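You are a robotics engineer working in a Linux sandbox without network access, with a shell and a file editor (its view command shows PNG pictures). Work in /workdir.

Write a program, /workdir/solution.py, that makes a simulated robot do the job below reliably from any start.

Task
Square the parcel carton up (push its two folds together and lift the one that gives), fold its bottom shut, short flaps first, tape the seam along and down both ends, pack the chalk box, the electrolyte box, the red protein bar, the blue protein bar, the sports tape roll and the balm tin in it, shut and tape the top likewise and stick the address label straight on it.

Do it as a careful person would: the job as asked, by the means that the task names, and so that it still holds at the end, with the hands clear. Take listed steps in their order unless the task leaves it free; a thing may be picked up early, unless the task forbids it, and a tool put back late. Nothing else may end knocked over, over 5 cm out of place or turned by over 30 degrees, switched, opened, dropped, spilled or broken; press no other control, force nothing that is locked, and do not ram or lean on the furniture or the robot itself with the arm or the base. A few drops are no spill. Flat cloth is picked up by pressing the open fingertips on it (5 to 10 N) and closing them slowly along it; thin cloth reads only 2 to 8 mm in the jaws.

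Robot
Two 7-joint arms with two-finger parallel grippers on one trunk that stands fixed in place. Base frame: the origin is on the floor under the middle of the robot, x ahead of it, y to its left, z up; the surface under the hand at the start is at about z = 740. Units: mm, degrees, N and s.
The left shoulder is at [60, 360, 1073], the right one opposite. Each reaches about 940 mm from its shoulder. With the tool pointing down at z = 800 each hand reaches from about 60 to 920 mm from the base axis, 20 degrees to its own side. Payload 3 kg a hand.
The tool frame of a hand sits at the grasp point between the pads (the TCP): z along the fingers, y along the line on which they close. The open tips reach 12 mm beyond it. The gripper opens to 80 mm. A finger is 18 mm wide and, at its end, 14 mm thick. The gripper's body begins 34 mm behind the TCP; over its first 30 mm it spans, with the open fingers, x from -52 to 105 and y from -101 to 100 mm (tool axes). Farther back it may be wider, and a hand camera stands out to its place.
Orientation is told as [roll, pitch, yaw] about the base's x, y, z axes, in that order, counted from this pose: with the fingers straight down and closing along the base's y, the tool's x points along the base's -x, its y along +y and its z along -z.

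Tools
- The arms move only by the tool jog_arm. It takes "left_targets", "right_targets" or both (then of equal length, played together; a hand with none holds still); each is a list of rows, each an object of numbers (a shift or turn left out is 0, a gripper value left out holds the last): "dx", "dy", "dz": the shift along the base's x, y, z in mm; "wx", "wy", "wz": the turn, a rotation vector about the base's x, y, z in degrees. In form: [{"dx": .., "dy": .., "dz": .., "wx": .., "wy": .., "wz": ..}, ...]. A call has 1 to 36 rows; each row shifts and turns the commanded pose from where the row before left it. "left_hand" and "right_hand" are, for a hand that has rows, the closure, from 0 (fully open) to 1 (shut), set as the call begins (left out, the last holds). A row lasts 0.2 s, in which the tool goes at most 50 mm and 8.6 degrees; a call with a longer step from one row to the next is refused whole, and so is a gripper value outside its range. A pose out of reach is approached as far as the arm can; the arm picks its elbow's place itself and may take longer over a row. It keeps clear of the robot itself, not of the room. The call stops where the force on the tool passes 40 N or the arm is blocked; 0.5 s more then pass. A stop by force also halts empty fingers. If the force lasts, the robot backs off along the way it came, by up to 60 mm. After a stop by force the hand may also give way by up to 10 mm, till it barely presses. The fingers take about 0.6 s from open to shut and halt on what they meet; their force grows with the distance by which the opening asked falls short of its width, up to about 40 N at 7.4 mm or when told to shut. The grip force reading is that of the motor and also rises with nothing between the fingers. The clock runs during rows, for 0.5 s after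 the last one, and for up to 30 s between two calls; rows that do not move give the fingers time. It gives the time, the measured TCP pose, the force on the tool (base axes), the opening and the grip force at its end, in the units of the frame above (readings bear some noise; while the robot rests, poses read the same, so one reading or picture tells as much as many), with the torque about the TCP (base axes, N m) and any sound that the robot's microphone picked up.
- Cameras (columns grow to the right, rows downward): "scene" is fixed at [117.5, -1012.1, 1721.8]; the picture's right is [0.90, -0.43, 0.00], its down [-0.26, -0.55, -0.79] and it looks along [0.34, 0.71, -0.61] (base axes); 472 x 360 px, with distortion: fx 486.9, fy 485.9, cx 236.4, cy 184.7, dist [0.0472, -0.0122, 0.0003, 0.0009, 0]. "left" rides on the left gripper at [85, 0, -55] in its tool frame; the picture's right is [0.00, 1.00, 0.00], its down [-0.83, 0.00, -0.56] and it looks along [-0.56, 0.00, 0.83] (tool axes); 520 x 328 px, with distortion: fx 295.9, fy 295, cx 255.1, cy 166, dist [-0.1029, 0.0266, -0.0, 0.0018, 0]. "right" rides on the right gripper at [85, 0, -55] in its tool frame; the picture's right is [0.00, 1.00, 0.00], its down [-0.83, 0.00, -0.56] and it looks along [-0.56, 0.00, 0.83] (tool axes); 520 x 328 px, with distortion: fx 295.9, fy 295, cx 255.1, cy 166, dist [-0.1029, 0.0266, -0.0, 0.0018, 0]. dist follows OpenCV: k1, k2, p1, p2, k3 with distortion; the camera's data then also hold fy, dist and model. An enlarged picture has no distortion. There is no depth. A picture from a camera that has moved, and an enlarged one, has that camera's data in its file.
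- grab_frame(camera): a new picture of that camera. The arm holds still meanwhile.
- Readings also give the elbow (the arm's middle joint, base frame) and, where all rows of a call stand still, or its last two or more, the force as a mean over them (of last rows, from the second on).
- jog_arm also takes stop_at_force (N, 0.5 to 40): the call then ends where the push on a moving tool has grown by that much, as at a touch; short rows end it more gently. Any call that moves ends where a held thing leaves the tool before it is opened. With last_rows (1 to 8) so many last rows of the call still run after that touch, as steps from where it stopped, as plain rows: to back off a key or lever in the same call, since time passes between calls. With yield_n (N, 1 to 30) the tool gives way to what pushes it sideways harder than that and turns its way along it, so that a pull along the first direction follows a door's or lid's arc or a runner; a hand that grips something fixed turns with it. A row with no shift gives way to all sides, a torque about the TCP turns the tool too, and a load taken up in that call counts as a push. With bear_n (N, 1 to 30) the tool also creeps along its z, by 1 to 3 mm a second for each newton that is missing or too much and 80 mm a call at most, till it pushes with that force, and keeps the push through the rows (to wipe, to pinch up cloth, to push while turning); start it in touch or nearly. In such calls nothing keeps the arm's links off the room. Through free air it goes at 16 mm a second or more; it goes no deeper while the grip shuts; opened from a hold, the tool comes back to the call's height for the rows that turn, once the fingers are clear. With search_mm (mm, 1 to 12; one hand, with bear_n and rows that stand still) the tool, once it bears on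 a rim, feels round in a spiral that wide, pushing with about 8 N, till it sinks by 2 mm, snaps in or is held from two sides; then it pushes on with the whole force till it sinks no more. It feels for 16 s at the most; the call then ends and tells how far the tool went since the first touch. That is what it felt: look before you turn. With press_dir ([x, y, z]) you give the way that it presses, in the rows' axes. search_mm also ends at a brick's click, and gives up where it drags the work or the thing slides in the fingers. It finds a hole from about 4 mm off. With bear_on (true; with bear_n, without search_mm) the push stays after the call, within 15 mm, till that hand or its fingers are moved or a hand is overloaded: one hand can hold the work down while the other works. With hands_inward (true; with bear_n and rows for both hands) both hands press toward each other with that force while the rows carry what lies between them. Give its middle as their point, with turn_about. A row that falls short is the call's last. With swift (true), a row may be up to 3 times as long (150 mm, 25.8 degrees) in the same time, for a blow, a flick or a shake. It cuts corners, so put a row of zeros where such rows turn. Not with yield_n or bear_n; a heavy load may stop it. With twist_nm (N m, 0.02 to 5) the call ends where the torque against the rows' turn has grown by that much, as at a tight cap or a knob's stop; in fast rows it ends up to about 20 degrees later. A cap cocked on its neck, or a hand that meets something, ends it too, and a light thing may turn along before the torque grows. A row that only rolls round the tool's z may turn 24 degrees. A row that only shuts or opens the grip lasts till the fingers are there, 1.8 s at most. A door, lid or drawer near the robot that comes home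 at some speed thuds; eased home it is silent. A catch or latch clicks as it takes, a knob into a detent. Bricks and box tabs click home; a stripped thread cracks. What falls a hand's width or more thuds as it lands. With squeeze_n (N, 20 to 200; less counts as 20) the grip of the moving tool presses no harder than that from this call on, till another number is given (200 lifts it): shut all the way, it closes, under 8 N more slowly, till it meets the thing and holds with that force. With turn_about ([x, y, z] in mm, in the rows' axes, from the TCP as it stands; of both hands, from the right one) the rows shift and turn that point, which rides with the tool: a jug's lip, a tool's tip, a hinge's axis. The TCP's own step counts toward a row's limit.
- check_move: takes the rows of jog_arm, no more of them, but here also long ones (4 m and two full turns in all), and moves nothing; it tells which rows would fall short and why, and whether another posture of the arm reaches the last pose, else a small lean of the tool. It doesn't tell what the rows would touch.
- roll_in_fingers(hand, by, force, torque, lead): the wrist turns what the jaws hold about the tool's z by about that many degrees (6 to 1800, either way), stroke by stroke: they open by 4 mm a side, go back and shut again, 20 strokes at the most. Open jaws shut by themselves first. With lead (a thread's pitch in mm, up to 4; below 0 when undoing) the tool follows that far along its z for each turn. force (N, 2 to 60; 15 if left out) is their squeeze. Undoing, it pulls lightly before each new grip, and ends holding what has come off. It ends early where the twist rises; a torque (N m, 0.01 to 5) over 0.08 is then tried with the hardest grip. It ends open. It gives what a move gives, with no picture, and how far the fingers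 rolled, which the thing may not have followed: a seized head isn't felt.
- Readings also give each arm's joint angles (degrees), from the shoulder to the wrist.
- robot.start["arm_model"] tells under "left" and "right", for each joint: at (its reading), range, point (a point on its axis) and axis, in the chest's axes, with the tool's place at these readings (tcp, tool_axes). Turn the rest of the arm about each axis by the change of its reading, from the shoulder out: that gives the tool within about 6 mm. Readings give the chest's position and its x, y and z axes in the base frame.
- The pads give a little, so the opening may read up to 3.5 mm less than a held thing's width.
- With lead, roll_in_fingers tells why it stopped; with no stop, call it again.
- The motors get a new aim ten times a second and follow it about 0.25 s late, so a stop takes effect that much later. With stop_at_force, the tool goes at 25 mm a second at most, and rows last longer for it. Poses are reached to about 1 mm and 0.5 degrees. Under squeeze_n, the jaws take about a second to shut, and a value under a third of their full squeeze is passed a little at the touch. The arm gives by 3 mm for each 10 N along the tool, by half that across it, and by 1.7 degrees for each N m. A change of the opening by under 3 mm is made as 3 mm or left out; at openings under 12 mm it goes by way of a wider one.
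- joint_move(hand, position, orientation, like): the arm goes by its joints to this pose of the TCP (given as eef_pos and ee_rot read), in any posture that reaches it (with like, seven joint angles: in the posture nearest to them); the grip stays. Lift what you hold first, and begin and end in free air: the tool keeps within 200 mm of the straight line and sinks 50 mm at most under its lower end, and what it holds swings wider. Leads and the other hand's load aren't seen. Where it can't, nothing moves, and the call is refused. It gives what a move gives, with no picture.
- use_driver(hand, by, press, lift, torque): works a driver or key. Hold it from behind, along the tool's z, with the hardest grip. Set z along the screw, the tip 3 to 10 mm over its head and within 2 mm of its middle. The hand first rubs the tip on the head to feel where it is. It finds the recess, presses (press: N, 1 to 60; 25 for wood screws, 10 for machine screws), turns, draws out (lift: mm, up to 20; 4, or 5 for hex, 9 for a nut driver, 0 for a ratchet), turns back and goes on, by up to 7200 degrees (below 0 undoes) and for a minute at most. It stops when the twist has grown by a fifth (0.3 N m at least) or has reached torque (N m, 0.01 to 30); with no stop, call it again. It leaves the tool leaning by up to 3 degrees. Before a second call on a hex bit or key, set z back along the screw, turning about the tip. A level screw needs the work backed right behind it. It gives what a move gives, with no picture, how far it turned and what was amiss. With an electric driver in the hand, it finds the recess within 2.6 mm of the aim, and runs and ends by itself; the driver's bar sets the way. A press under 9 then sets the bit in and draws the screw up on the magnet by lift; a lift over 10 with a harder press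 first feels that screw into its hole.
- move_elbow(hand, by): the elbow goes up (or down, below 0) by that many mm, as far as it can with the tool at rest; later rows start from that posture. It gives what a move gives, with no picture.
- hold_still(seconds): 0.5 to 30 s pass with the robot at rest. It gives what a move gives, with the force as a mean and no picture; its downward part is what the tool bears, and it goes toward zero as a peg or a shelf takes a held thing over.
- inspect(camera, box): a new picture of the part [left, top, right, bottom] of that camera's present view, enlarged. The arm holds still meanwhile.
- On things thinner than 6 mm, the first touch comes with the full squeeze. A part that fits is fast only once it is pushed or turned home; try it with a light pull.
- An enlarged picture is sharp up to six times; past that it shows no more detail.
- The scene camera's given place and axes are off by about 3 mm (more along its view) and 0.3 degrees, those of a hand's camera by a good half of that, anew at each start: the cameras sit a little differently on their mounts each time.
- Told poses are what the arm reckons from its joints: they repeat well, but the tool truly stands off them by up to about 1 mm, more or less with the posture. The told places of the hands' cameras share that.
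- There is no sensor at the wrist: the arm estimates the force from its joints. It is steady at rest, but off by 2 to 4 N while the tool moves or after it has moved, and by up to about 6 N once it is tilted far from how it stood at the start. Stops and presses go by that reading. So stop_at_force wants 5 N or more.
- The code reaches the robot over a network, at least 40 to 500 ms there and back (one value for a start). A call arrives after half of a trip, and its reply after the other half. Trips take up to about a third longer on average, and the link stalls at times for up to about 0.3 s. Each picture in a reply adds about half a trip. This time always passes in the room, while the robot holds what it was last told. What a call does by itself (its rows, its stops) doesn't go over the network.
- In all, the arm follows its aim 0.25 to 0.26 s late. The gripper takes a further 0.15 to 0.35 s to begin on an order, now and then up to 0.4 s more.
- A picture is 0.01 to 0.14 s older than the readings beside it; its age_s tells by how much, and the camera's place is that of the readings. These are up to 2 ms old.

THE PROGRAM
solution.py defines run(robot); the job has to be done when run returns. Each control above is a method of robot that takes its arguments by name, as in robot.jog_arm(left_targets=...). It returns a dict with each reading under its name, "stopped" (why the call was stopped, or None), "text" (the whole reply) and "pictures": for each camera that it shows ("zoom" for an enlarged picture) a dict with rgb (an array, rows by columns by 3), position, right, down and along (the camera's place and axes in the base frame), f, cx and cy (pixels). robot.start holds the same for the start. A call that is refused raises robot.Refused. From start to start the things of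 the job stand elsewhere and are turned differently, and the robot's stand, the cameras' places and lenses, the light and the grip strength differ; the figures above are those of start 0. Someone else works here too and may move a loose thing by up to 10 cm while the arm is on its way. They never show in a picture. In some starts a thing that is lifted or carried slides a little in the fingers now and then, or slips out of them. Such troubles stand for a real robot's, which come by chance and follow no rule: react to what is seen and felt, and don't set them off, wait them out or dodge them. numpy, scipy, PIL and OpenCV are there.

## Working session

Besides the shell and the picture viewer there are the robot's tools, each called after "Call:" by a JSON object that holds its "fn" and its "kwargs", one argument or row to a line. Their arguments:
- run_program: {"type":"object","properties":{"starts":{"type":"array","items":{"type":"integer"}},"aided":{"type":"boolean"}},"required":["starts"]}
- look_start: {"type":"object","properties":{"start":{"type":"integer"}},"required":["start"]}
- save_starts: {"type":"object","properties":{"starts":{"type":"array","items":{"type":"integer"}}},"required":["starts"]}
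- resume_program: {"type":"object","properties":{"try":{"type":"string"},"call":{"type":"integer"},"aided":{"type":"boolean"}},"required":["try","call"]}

Start 0 reads:
clock: 0.0
left_eef_pos: [503.9, 349.6, 1001.4]
left_ee_rot: [0.1, -0.1, -0.1]
left_wrist_force: [0.0, 0.0, 0.0]
left_ft_torque: [0.0, 0.0, 0.0]
left_opening: 80.0
left_grasp_force: 0.0
left_joint angles: [1.3, -12.4, 0.1, 143.6, -0.1, 48.7, 1.3]
left_elbow: [73.1, 359.9, 1398.8]
right_eef_pos: [481.1, -63.1, 1034.0]
right_ee_rot: [-0.1, 0.1, 0.0]
right_wrist_force: [0.0, 0.0, 0.0]
right_ft_torque: [0.0, 0.0, 0.0]
right_opening: 80.0
right_grasp_force: 0.0
right_joint angles: [30.8, -3.1, 4.3, 128.0, 0.3, 55.3, 35.0]
right_elbow: [112.9, -321.0, 1393.0]
chest position: [-0.0, -0.0, 1073.2]
chest axes: [[1.0, 0.0004, 0.0], [-0.0004, 1.0, 0.0], [0.0, 0.0, 1.0]]
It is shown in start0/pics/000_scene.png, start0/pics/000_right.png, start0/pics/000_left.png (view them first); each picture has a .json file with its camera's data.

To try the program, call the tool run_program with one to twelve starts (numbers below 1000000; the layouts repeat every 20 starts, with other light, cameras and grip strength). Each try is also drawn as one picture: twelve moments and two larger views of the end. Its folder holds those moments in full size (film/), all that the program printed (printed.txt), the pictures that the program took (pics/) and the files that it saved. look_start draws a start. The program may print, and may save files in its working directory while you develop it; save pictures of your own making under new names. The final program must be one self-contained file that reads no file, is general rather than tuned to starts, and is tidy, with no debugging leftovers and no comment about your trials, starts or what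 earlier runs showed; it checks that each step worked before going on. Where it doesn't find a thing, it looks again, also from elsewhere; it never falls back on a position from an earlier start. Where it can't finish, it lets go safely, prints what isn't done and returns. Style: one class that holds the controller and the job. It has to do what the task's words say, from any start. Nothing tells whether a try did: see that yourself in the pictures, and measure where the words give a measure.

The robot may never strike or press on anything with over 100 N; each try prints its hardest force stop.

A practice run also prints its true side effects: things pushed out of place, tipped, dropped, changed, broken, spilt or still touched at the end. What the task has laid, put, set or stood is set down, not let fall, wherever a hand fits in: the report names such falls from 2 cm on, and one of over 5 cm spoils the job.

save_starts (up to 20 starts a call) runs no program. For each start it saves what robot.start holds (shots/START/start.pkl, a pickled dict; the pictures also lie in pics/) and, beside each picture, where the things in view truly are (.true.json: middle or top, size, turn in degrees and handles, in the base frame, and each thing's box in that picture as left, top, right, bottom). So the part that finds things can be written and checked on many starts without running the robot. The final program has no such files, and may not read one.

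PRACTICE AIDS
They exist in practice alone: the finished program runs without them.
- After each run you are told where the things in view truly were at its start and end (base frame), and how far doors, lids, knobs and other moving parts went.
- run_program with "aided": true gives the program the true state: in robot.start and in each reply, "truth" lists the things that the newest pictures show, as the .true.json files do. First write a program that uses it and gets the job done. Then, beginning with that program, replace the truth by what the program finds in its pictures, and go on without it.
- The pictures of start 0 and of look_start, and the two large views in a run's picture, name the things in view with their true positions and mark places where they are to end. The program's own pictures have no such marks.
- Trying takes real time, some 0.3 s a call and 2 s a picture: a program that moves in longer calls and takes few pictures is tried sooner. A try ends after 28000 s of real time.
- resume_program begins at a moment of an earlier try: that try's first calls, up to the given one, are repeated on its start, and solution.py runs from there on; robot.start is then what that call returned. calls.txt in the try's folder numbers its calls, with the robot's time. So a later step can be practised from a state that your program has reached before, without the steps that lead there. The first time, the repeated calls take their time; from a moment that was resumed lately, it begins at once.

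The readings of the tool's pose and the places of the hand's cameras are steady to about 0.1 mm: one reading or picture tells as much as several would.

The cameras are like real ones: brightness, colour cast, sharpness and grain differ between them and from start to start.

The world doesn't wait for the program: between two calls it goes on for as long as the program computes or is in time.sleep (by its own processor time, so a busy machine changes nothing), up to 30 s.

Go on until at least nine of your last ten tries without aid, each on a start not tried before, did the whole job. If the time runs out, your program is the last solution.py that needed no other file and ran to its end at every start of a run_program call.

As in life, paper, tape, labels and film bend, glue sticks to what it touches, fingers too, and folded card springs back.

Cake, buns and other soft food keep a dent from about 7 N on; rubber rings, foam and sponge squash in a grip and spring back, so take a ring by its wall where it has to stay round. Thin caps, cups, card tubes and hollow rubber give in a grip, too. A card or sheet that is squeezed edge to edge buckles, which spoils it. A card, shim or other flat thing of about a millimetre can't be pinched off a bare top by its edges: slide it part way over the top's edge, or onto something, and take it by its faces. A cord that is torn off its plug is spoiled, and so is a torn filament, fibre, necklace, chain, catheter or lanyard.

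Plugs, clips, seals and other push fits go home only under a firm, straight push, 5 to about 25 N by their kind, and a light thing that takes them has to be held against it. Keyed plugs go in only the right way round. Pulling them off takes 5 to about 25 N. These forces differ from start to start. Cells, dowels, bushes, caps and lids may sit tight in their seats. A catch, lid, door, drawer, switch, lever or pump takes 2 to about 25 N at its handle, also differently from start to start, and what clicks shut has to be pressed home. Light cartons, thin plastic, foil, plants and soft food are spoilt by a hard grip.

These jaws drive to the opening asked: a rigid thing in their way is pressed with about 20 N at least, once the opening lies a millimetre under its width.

```bash
cd /workdir && ls -laR . | head -50 && cat start0/pics/*.json; nproc; free -g; python3 -V
```

```text
.:
total 16
drwxr-xr-x  4 agent agent 4096 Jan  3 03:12 .
drwxr-xr-x 22 root  root  4096 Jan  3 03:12 ..
drwxr-xr-x  2 agent agent 4096 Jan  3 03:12 pics
drwxr-xr-x  3 agent agent 4096 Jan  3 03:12 start0

./pics:
total 8
drwxr-xr-x 2 agent agent 4096 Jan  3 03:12 .
drwxr-xr-x 4 agent agent 4096 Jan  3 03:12 ..

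./start0:
total 12
drwxr-xr-x 3 agent agent 4096 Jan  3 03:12 .
drwxr-xr-x 4 agent agent 4096 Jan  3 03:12 ..
drwxr-xr-x 2 agent agent 4096 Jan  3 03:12 pics

./start0/pics:
total 748
drwxr-xr-x 2 agent agent   4096 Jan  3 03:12 .
drwxr-xr-x 3 agent agent   4096 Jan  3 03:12 ..
-rw-r--r-- 1 agent agent    270 Jan  1  1970 000_left.json
-rw-r--r-- 1 agent agent 217924 Jan  1  1970 000_left.png
-rw-r--r-- 1 agent agent    271 Jan  1  1970 000_right.json
-rw-r--r-- 1 agent agent 264515 Jan  1  1970 000_right.png
-rw-r--r-- 1 agent agent    274 Jan  1  1970 000_scene.json
-rw-r--r-- 1 agent agent 257644 Jan  1  1970 000_scene.png
{"position": [418.1, 349.0, 1055.5], "right": [0.0028, 1.0, 0.0014], "down": [0.8263, -0.0031, 0.5633], "along": [0.5633, -0.0004, -0.8263], "f": 295.9, "cx": 255.1, "cy": 166.0, "fy": 295.0, "dist": [-0.1029, 0.0266, -0.0, 0.0018, 0], "model": "radial", "age_s": 0.041}{"position": [396.6, -62.8, 1089.8], "right": [0.0018, 1.0, -0.0008], "down": [0.8281, -0.0011, 0.5606], "along": [0.5606, -0.0017, -0.8281], "f": 295.9, "cx": 255.1, "cy": 166.0, "fy": 295.0, "dist": [-0.1029, 0.0266, -0.0, 0.0018, 0], "model": "radial", "age_s": 0.027}{"position": [117.5, -1012.1, 1721.8], "right": [0.9033, -0.429, 0.0], "down": [-0.2625, -0.5528, -0.7909], "along": [0.3393, 0.7144, -0.612], "f": 486.9, "cx": 236.4, "cy": 184.7, "fy": 485.9, "dist": [0.0472, -0.0122, 0.0003, 0.0009, 0], "model": "radial", "age_s": 0.114}2
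               total        used        free      shared  buff/cache   available
Mem:               3           0           3           0           0           3
Swap:              0           0           0
Python 3.13.15
```

View /workdir/start0/pics/000_scene.png

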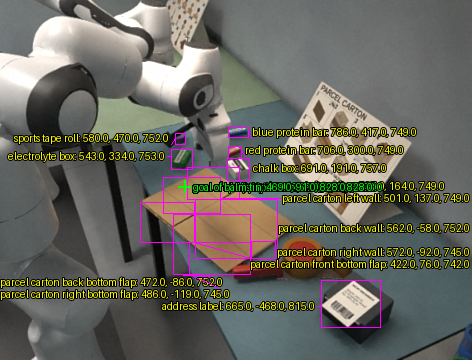

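View /workdir/start0/pics/000_right.png

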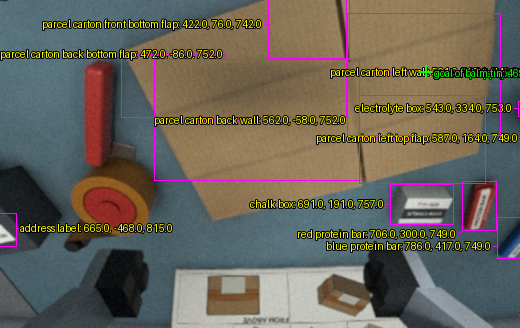

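View /workdir/start0/pics/000_left.png

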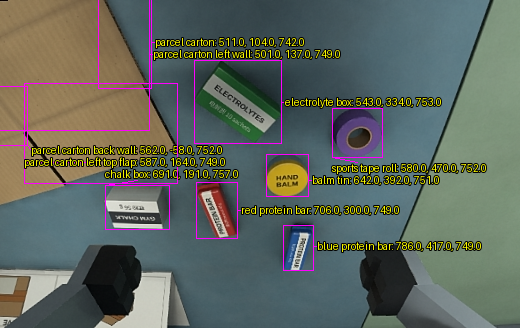

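Call:
{"fn": "save_starts", "kwargs": {
  "starts": [0,1,2,3,4,5,6,7,8,9,10,11,12,13,14,15,16,17,18,19]
}}

```text
shots/0: start.pkl, pics/000_scene.true.json, pics/000_right.true.json, pics/000_left.true.json
shots/1: start.pkl, pics/000_scene.true.json, pics/000_right.true.json, pics/000_left.true.json
shots/2: start.pkl, pics/000_scene.true.json, pics/000_right.true.json, pics/000_left.true.json
shots/3: start.pkl, pics/000_scene.true.json, pics/000_right.true.json, pics/000_left.true.json
shots/4: start.pkl, pics/000_scene.true.json, pics/000_right.true.json, pics/000_left.true.json
shots/5: start.pkl, pics/000_scene.true.json, pics/000_right.true.json, pics/000_left.true.json
shots/6: start.pkl, pics/000_scene.true.json, pics/000_right.true.json, pics/000_left.true.json
shots/7: start.pkl, pics/000_scene.true.json, pics/000_right.true.json, pics/000_left.true.json
shots/8: start.pkl, pics/000_scene.true.json, pics/000_right.true.json, pics/000_left.true.json
shots/9: start.pkl, pics/000_scene.true.json, pics/000_right.true.json, pics/000_left.true.json
shots/10: start.pkl, pics/000_scene.true.json, pics/000_right.true.json, pics/000_left.true.json
shots/11: start.pkl, pics/000_scene.true.json, pics/000_right.true.json, pics/000_left.true.json
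shots/12: start.pkl, pics/000_scene.true.json, pics/000_right.true.json, pics/000_left.true.json
shots/13: start.pkl, pics/000_scene.true.json, pics/000_right.true.json, pics/000_left.true.json
shots/14: start.pkl, pics/000_scene.true.json, pics/000_right.true.json, pics/000_left.true.json
shots/15: start.pkl, pics/000_scene.true.json, pics/000_right.true.json, pics/000_left.true.json
shots/16: start.pkl, pics/000_scene.true.json, pics/000_right.true.json, pics/000_left.true.json
shots/17: start.pkl, pics/000_scene.true.json, pics/000_right.true.json, pics/000_left.true.json
shots/18: start.pkl, pics/000_scene.true.json, pics/000_right.true.json, pics/000_left.true.json
shots/19: start.pkl, pics/000_scene.true.json, pics/000_right.true.json, pics/000_left.true.json
```

Call:
{"fn": "look_start", "kwargs": {
  "start": 1
}}

```text
clock: 0.0
left_eef_pos: [491.4, 240.7, 1069.8]
left_ee_rot: [0.0, 0.0, 0.0]
left_wrist_force: [0.0, 0.0, 0.0]
left_ft_torque: [0.0, 0.0, 0.0]
left_opening: 80.1
left_grasp_force: 0.1
left_joint angles: [7.4, -17.1, 7.7, 137.3, 2.6, 59.7, 13.4]
left_elbow: [43.9, 351.0, 1398.9]
right_eef_pos: [601.9, -169.3, 1002.2]
right_ee_rot: [0.0, 0.0, 0.1]
right_wrist_force: [0.0, 0.0, 0.0]
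right_ft_torque: [0.0, 0.0, 0.0]
right_opening: 80.1
right_grasp_force: 0.1
right_joint angles: [13.5, 8.8, 6.0, 118.0, -1.1, 53.2, 20.1]
right_elbow: [184.0, -321.0, 1373.0]
chest position: [0.1, -0.2, 1073.1]
chest axes: [[1.0, 0.0, 0.0], [0.0, 1.0, 0.0], [0.0, 0.0, 1.0]]
pictures: runs/002_start1/pics/000_scene.png, runs/002_start1/pics/000_right.png, runs/002_start1/pics/000_left.png
```

```bash
cd /workdir && ls -R shots/0 runs; for f in shots/0/pics/*.true.json; do echo $f; python3 -c "
import json,sys
d=json.load(open('$f'))
print(json.dumps(d)[:6000])
"; done; python3 -c "
import pickle
d=pickle.load(open('shots/0/start.pkl','rb'))
for k,v in d.items():
    if k!='pictures': print(k, v)
for k,v in d['pictures'].items(): print(k,{a:(b if a!='rgb' else b.shape) for a,b in v.items()})
"; pip list 2>/dev/null
```

```text
runs:
002_start1

runs/002_start1:
pics

runs/002_start1/pics:
000_left.json
000_left.png
000_right.json
000_right.png
000_scene.json
000_scene.png

shots/0:
pics
start.pkl

shots/0/pics:
000_left.json
000_left.png
000_left.true.json
000_right.json
000_right.png
000_right.true.json
000_scene.json
000_scene.png
000_scene.true.json
shots/0/pics/000_left.true.json
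{"time_s": 0.0, "things": [{"name": "parcel carton", "centre": [511.0, 104.0, 742.0], "size": [240.0, 101.0, 4.0], "yaw": -73.0, "tilt": 0, "foot_top_z": [740.0, 743.0], "box": [98, -8, 151, 88]}, {"name": "chalk box", "centre": [691.0, 191.0, 757.0], "size": [70.0, 50.0, 34.0], "yaw": -91.0, "tilt": 0, "foot_top_z": [740.0, 774.0], "box": [105, 185, 169, 229]}, {"name": "parcel carton inside", "top": [469.0, 91.0, 828.0], "size": [228.0, 158.0], "yaw": -73.0}, {"name": "electrolyte box", "centre": [543.0, 334.0, 753.0], "size": [82.0, 46.0, 26.0], "yaw": 51.0, "tilt": 0, "foot_top_z": [740.0, 766.0], "box": [194, 60, 281, 143]}, {"name": "red protein bar", "centre": [706.0, 300.0, 749.0], "size": [90.0, 32.0, 19.0], "yaw": -167.0, "tilt": 0, "foot_top_z": [740.0, 759.0], "box": [196, 182, 237, 238]}, {"name": "blue protein bar", "centre": [786.0, 417.0, 749.0], "size": [90.0, 32.0, 19.0], "yaw": -5.0, "tilt": 0, "foot_top_z": [740.0, 759.0], "box": [283, 225, 313, 270]}, {"name": "sports tape roll", "centre": [580.0, 470.0, 752.0], "size": [52.0, 52.0, 25.0], "yaw": 17.0, "tilt": 0, "foot_top_z": [740.0, 765.0], "box": [332, 108, 382, 157]}, {"name": "balm tin", "centre": [642.0, 392.0, 751.0], "size": [52.0, 52.0, 22.0], "yaw": 94.0, "tilt": 0, "foot_top_z": [740.0, 762.0], "box": [266, 154, 308, 196]}, {"name": "address label", "centre": [665.0, -468.0, 815.0], "size": [76.0, 114.0, 0.0], "yaw": -75.0, "tilt": 0, "foot_top_z": [814.0, 816.0]}, {"name": "parcel carton back bottom flap", "centre": [472.0, -86.0, 752.0], "handles": [[451.0, -134.0, 752.0]], "moves": "turns", "axis": [0.3, -0.96, 0.0], "pivot": [513.0, -73.0, 752.0], "now": 0.0, "shut_open": [90.0, 0.0]}, {"name": "parcel carton back wall", "centre": [562.0, -58.0, 752.0], "moves": "turns", "axis": [-0.96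, -0.3, 0.0], "pivot": [597.0, -173.0, 750.0], "now": 178.0, "shut_open": [90.0, 0.0], "box": [-12, 86, 27, 145]}, {"name": "parcel carton right bottom flap", "centre": [486.0, -119.0, 745.0], "handles": [[445.0, -103.0, 744.0]], "moves": "turns", "axis": [-0.3, 0.95, -0.03], "pivot": [528.0, -106.0, 745.0], "now": -0.0, "shut_open": [90.0, 0.0]}, {"name": "parcel carton right wall", "centre": [572.0, -92.0, 745.0], "moves": "turns", "axis": [-0.96, -0.3, 0.0], "pivot": [547.0, -11.0, 743.0], "now": 2.0, "shut_open": [90.0, 0.0]}, {"name": "parcel carton left top flap", "centre": [587.0, 164.0, 749.0], "handles": [[620.0, 174.0, 749.0]], "moves": "turns", "axis": [-0.3, 0.95, -0.03], "pivot": [546.0, 151.0, 749.0], "now": 0.0, "shut_open": [90.0, 0.0], "box": [24, 83, 177, 183]}, {"name": "parcel carton front bottom flap", "centre": [422.0, 76.0, 742.0], "handles": [[377.0, 103.0, 742.0]], "moves": "turns", "axis": [-0.3, 0.96, 0.0], "pivot": [463.0, 89.0, 742.0], "now": 0.0, "shut_open": [90.0, 0.0]}, {"name": "parcel carton left wall", "centre": [501.0, 137.0, 749.0], "moves": "turns", "axis": [-0.96, -0.3, 0.0], "pivot": [526.0, 56.0, 750.0], "now": 2.0, "shut_open": [90.0, 0.0], "box": [-12, -8, 149, 130]}]}
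shots/0/pics/000_right.true.json
{"time_s": 0.0, "things": [{"name": "parcel carton", "centre": [511.0, 104.0, 742.0], "size": [240.0, 101.0, 4.0], "yaw": -73.0, "tilt": 0, "foot_top_z": [740.0, 743.0]}, {"name": "chalk box", "centre": [691.0, 191.0, 757.0], "size": [70.0, 50.0, 34.0], "yaw": -91.0, "tilt": 0, "foot_top_z": [740.0, 774.0], "box": [390, 184, 453, 224]}, {"name": "parcel carton inside", "top": [469.0, 91.0, 828.0], "size": [228.0, 158.0], "yaw": -73.0}, {"name": "electrolyte box", "centre": [543.0, 334.0, 753.0], "size": [82.0, 46.0, 26.0], "yaw": 51.0, "tilt": 0, "foot_top_z": [740.0, 766.0], "box": [518, 101, 525, 116]}, {"name": "red protein bar", "centre": [706.0, 300.0, 749.0], "size": [90.0, 32.0, 19.0], "yaw": -167.0, "tilt": 0, "foot_top_z": [740.0, 759.0], "box": [462, 181, 496, 230]}, {"name": "blue protein bar", "centre": [786.0, 417.0, 749.0], "size": [90.0, 32.0, 19.0], "yaw": -5.0, "tilt": 0, "foot_top_z": [740.0, 759.0], "box": [497, 217, 525, 258]}, {"name": "sports tape roll", "centre": [580.0, 470.0, 752.0], "size": [52.0, 52.0, 25.0], "yaw": 17.0, "tilt": 0, "foot_top_z": [740.0, 765.0]}, {"name": "balm tin", "centre": [642.0, 392.0, 751.0], "size": [52.0, 52.0, 22.0], "yaw": 94.0, "tilt": 0, "foot_top_z": [740.0, 762.0]}, {"name": "address label", "centre": [665.0, -468.0, 815.0], "size": [76.0, 114.0, 0.0], "yaw": -75.0, "tilt": 0, "foot_top_z": [814.0, 816.0], "box": [-12, 213, 16, 246]}, {"name": "parcel carton back bottom flap", "centre": [472.0, -86.0, 752.0], "handles": [[451.0, -134.0, 752.0]], "moves": "turns", "axis": [0.3, -0.96, 0.0], "pivot": [513.0, -73.0, 752.0], "now": 0.0, "shut_open": [90.0, 0.0], "box": [121, -9, 346, 117]}, {"name": "parcel carton back wall", "centre": [562.0, -58.0, 752.0], "moves": "turns", "axis":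 [-0.96, -0.3, 0.0], "pivot": [597.0, -173.0, 750.0], "now": 178.0, "shut_open": [90.0, 0.0], "box": [154, 59, 359, 180]}, {"name": "parcel carton right bottom flap", "centre": [486.0, -119.0, 745.0], "handles": [[445.0, -103.0, 744.0]], "moves": "turns", "axis": [-0.3, 0.95, -0.03], "pivot": [528.0, -106.0, 745.0], "now": -0.0, "shut_open": [90.0, 0.0]}, {"name": "parcel carton right wall", "centre": [572.0, -92.0, 745.0], "moves": "turns", "axis": [-0.96, -0.3, 0.0], "pivot": [547.0, -11.0, 743.0], "now": 2.0, "shut_open": [90.0, 0.0]}, {"name": "parcel carton left top flap", "centre": [587.0, 164.0, 749.0], "handles": [[620.0, 174.0, 749.0]], "moves": "turns", "axis": [-0.3, 0.95, -0.03], "pivot": [546.0, 151.0, 749.0], "now": 0.0, "shut_open": [90.0, 0.0], "box": [359, 95, 485, 183]}, {"name": "parcel carton front bottom flap", "centre": [422.0, 76.0, 742.0], "handles": [[377.0, 103.0, 742.0]], "moves": "turns", "axis": [-0.3, 0.96, 0.0], "pivot": [463.0, 89.0, 742.0], "now": 0.0, "shut_open": [90.0, 0.0], "box": [268, -10, 349, 58]}, {"name": "parcel carton left wall", "centre": [501.0, 137.0, 749.0], "moves": "turns", "axis": [-0.96, -0.3, 0.0], "pivot": [526.0, 56.0, 750.0], "now": 2.0, "shut_open": [90.0, 0.0], "box": [347, 13, 500, 135]}]}
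shots/0/pics/000_scene.true.json
{"time_s": 0.0, "things": [{"name": "parcel carton", "centre": [511.0, 104.0, 742.0], "size": [240.0, 101.0, 4.0], "yaw": -73.0, "tilt": 0, "foot_top_z": [740.0, 743.0]}, {"name": "chalk box", "centre": [691.0, 191.0, 757.0], "size": [70.0, 50.0, 34.0], "yaw": -91.0, "tilt": 0, "foot_top_z": [740.0, 774.0], "box": [227, 158, 249, 180]}, {"name": "parcel carton inside", "top": [469.0, 91.0, 828.0], "size": [228.0, 158.0], "yaw": -73.0}, {"name": "electrolyte box", "centre": [543.0, 334.0, 753.0], "size": [82.0, 46.0, 26.0], "yaw": 51.0, "tilt": 0, "foot_top_z": [740.0, 766.0], "box": [171, 149, 192, 169]}, {"name": "red protein bar", "centre": [706.0, 300.0, 749.0], "size": [90.0, 32.0, 19.0], "yaw": -167.0, "tilt": 0, "foot_top_z": [740.0, 759.0], "box": [228, 146, 241, 158]}, {"name": "blue protein bar", "centre": [786.0, 417.0, 749.0], "size": [90.0, 32.0, 19.0], "yaw": -5.0, "tilt": 0, "foot_top_z": [740.0, 759.0], "box": [228, 127, 248, 137]}, {"name": "sports tape roll", "centre": [580.0, 470.0, 752.0], "size": [52.0, 52.0, 25.0], "yaw": 17.0, "tilt": 0, "foot_top_z": [740.0, 765.0], "box": [175, 133, 185, 144]}, {"name": "balm tin", "centre": [642.0, 392.0, 751.0], "size": [52.0, 52.0, 22.0], "yaw": 94.0, "tilt": 0, "foot_top_z": [740.0, 762.0]}, {"name": "address label", "centre": [665.0, -468.0, 815.0], "size": [76.0, 114.0, 0.0], "yaw": -75.0, "tilt": 0, "foot_top_z": [814.0, 816.0], "box": [321, 280, 380, 327]}, {"name": "parcel carton back bottom flap", "centre": [472.0, -86.0, 752.0], "handles": [[451.0, -134.0, 752.0]], "moves": "turns", "axis": [0.3, -0.96, 0.0], "pivot": [513.0, -73.0, 752.0], "now": 0.0, "shut_open": [90.0, 0.0], "box": [173, 214, 250, 274]}, {"name": "parcel carton back wall", "centre": [562.0, -58.0, 752.0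], "moves": "turns", "axis": [-0.96, -0.3, 0.0], "pivot": [597.0, -173.0, 750.0], "now": 178.0, "shut_open": [90.0, 0.0], "box": [195, 199, 277, 258]}, {"name": "parcel carton right bottom flap", "centre": [486.0, -119.0, 745.0], "handles": [[445.0, -103.0, 744.0]], "moves": "turns", "axis": [-0.3, 0.95, -0.03], "pivot": [528.0, -106.0, 745.0], "now": -0.0, "shut_open": [90.0, 0.0], "box": [189, 242, 250, 274]}, {"name": "parcel carton right wall", "centre": [572.0, -92.0, 745.0], "moves": "turns", "axis": [-0.96, -0.3, 0.0], "pivot": [547.0, -11.0, 743.0], "now": 2.0, "shut_open": [90.0, 0.0], "box": [251, 241, 275, 258]}, {"name": "parcel carton left top flap", "centre": [587.0, 164.0, 749.0], "handles": [[620.0, 174.0, 749.0]], "moves": "turns", "axis": [-0.3, 0.95, -0.03], "pivot": [546.0, 151.0, 749.0], "now": 0.0, "shut_open": [90.0, 0.0], "box": [187, 167, 239, 199]}, {"name": "parcel carton front bottom flap", "centre": [422.0, 76.0, 742.0], "handles": [[377.0, 103.0, 742.0]], "moves": "turns", "axis": [-0.3, 0.96, 0.0], "pivot": [463.0, 89.0, 742.0], "now": 0.0, "shut_open": [90.0, 0.0], "box": [140, 202, 194, 242]}, {"name": "parcel carton left wall", "centre": [501.0, 137.0, 749.0], "moves": "turns", "axis": [-0.96, -0.3, 0.0], "pivot": [526.0, 56.0, 750.0], "now": 2.0, "shut_open": [90.0, 0.0], "box": [163, 177, 220, 213]}]}
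stopped None
text clock: 0.0
left_eef_pos: [503.9, 349.6, 1001.4]
left_ee_rot: [0.1, -0.1, -0.1]
left_wrist_force: [0.0, 0.0, 0.0]
left_ft_torque: [0.0, 0.0, 0.0]
left_opening: 80.0
left_grasp_force: 0.0
left_joint angles: [1.3, -12.4, 0.1, 143.6, -0.1, 48.7, 1.3]
left_elbow: [73.1, 359.9, 1398.8]
right_eef_pos: [481.1, -63.1, 1034.0]
right_ee_rot: [-0.1, 0.1, 0.0]
right_wrist_force: [0.0, 0.0, 0.0]
right_ft_torque: [0.0, 0.0, 0.0]
right_opening: 80.0
right_grasp_force: 0.0
right_joint angles: [30.8, -3.1, 4.3, 128.0, 0.3, 55.3, 35.0]
right_elbow: [112.9, -321.0, 1393.0]
chest position: [-0.0, -0.0, 1073.2]
chest axes: [[1.0, 0.0004, 0.0], [-0.0004, 1.0, 0.0], [0.0, 0.0, 1.0]]
clock 0.0
left_eef_pos [503.9, 349.6, 1001.4]
left_ee_rot [0.1, -0.1, -0.1]
left_wrist_force [0.0, 0.0, 0.0]
left_ft_torque [0.0, 0.0, 0.0]
left_opening 80.0
left_grasp_force 0.0
left_joint angles [1.3, -12.4, 0.1, 143.6, -0.1, 48.7, 1.3]
left_elbow [73.1, 359.9, 1398.8]
right_eef_pos [481.1, -63.1, 1034.0]
right_ee_rot [-0.1, 0.1, 0.0]
right_wrist_force [0.0, 0.0, 0.0]
right_ft_torque [0.0, 0.0, 0.0]
right_opening 80.0
right_grasp_force 0.0
right_joint angles [30.8, -3.1, 4.3, 128.0, 0.3, 55.3, 35.0]
right_elbow [112.9, -321.0, 1393.0]
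chest position [-0.0, -0.0, 1073.2]
chest axes [[1.0, 0.0004, 0.0], [-0.0004, 1.0, 0.0], [0.0, 0.0, 1.0]]
arm_model {'left': {'at': [1.29, -12.35, 0.11, 143.59, -0.06, 48.71, 1.34], 'range': [[-164.0, 164.0], [-99.0, 99.0], [-164.0, 164.0], [6.0, 174.0], [-164.0, 164.0], [-33.0, 179.0], [-209.0, 119.0]], 'point': [[60.0, 360.0, 0.0], [60.0, 360.0, 0.0], [-7.6, 361.5, 308.7], [73.0, 359.5, 326.3], [416.0, 351.3, 135.3], [416.0, 351.3, 135.3], [504.1, 349.2, 28.3]], 'axis': [[0.0, 0.0, -1.0], [0.0225, 0.9997, 0.0], [0.2139, -0.0048, -0.9768], [0.0244, 0.9997, 0.0004], [-0.7518, 0.0181, 0.6592], [0.0251, 0.9997, 0.0012], [-0.0009, -0.0012, 1.0]], 'slides': [False, False, False, False, False, False, False], 'tcp': [504.2, 349.3, -71.7], 'tool_axes': [[-1.0, 0.0018, -0.0009], [0.0018, 1.0, 0.0012], [0.0009, 0.0012, -1.0]]}, 'right': {'at': [30.84, -3.15, 4.28, 127.99, 0.32, 55.28, 34.98], 'range': [[-164.0, 164.0], [-99.0, 99.0], [-164.0, 164.0], [6.0, 174.0], [-164.0, 164.0], [-33.0, 179.0], [-209.0, 119.0]], 'point': [[60.0, -360.0, 0.0], [60.0, -360.0, 0.0], [45.1, -368.9, 315.5], [112.5, -321.5, 320.0], [409.2, -113.6, 168.3], [409.2, -113.6, 168.3], [481.1, -63.4, 61.1]], 'axis': [[0.0, 0.0, 1.0], [-0.5126, 0.8586, 0.0], [-0.0471, -0.0281, 0.9985], [-0.5752, 0.818, -0.0041], [0.6726, 0.4701, -0.5715], [-0.5726, 0.8198, 0.0005], [-0.0023, -0.001, -1.0]], 'slides': [False, False, False, False, False, False, False], 'tcp': [480.9, -63.5, -38.9], 'tool_axes': [[-1.0, 0.0008, 0.0023], [0.0008, 1.0, -0.001], [-0.0023, -0.001, -1.0]]}}
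scene {'position': array([  117.5, -1012.1,  1721.8]), 'right': array([ 0.9033, -0.429 ,  0.    ]), 'down': array([-0.2625, -0.5528, -0.7909]), 'along': array([ 0.3393,  0.7144, -0.612 ]), 'f': 486.9, 'cx': 236.4, 'cy': 184.7, 'fy': 485.9, 'dist': array([ 0.0472, -0.0122,  0.0003,  0.0009,  0.    ]), 'model': 'radial', 'age_s': 0.114, 'rgb': (360, 472, 3)}
right {'position': array([ 396.6,  -62.8, 1089.8]), 'right': array([ 1.8e-03,  1.0e+00, -8.0e-04]), 'down': array([ 0.8281, -0.0011,  0.5606]), 'along': array([ 0.5606, -0.0017, -0.8281]), 'f': 295.9, 'cx': 255.1, 'cy': 166.0, 'fy': 295.0, 'dist': array([-0.1029,  0.0266, -0.    ,  0.0018,  0.    ]), 'model': 'radial', 'age_s': 0.027, 'rgb': (328, 520, 3)}
left {'position': array([ 418.1,  349. , 1055.5]), 'right': array([0.0028, 1.    , 0.0014]), 'down': array([ 0.8263, -0.0031,  0.5633]), 'along': array([ 5.633e-01, -4.000e-04, -8.263e-01]), 'f': 295.9, 'cx': 255.1, 'cy': 166.0, 'fy': 295.0, 'dist': array([-0.1029,  0.0266, -0.    ,  0.0018,  0.    ]), 'model': 'radial', 'age_s': 0.041, 'rgb': (328, 520, 3)}
```

```bash
cd /workdir && python3 -c "
from PIL import Image
import numpy as np
for cam in ['scene']:
    ims=[Image.open(f'shots/{i}/pics/000_{cam}.png') for i in range(20)]
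    w,h=ims[0].size
    for part in range(2):
        M=Image.new('RGB',(w*4,h*3))
        for k,im in enumerate(ims[part*12:part*12+12]): M.paste(im,((k%4)*w,(k//4)*h))
        M.save(f'/tmp/{cam}_{part}.png')
im=Image.open('shots/0/pics/000_scene.png'); im.resize((im.width*3,im.height*3),Image.LANCZOS).save('/tmp/s0.png')
"; python3 -c "import cv2,scipy,numpy;print(cv2.__version__,scipy.__version__,numpy.__version__)"; python3 -c "import matplotlib" ; python3 -c "import mujoco"
```

```text
4.12.0 1.16.1 2.3.5Traceback (most recent call last):
  File "<string>", line 1, in <module>
    import matplotlib
ModuleNotFoundError: No module named 'matplotlib'
```

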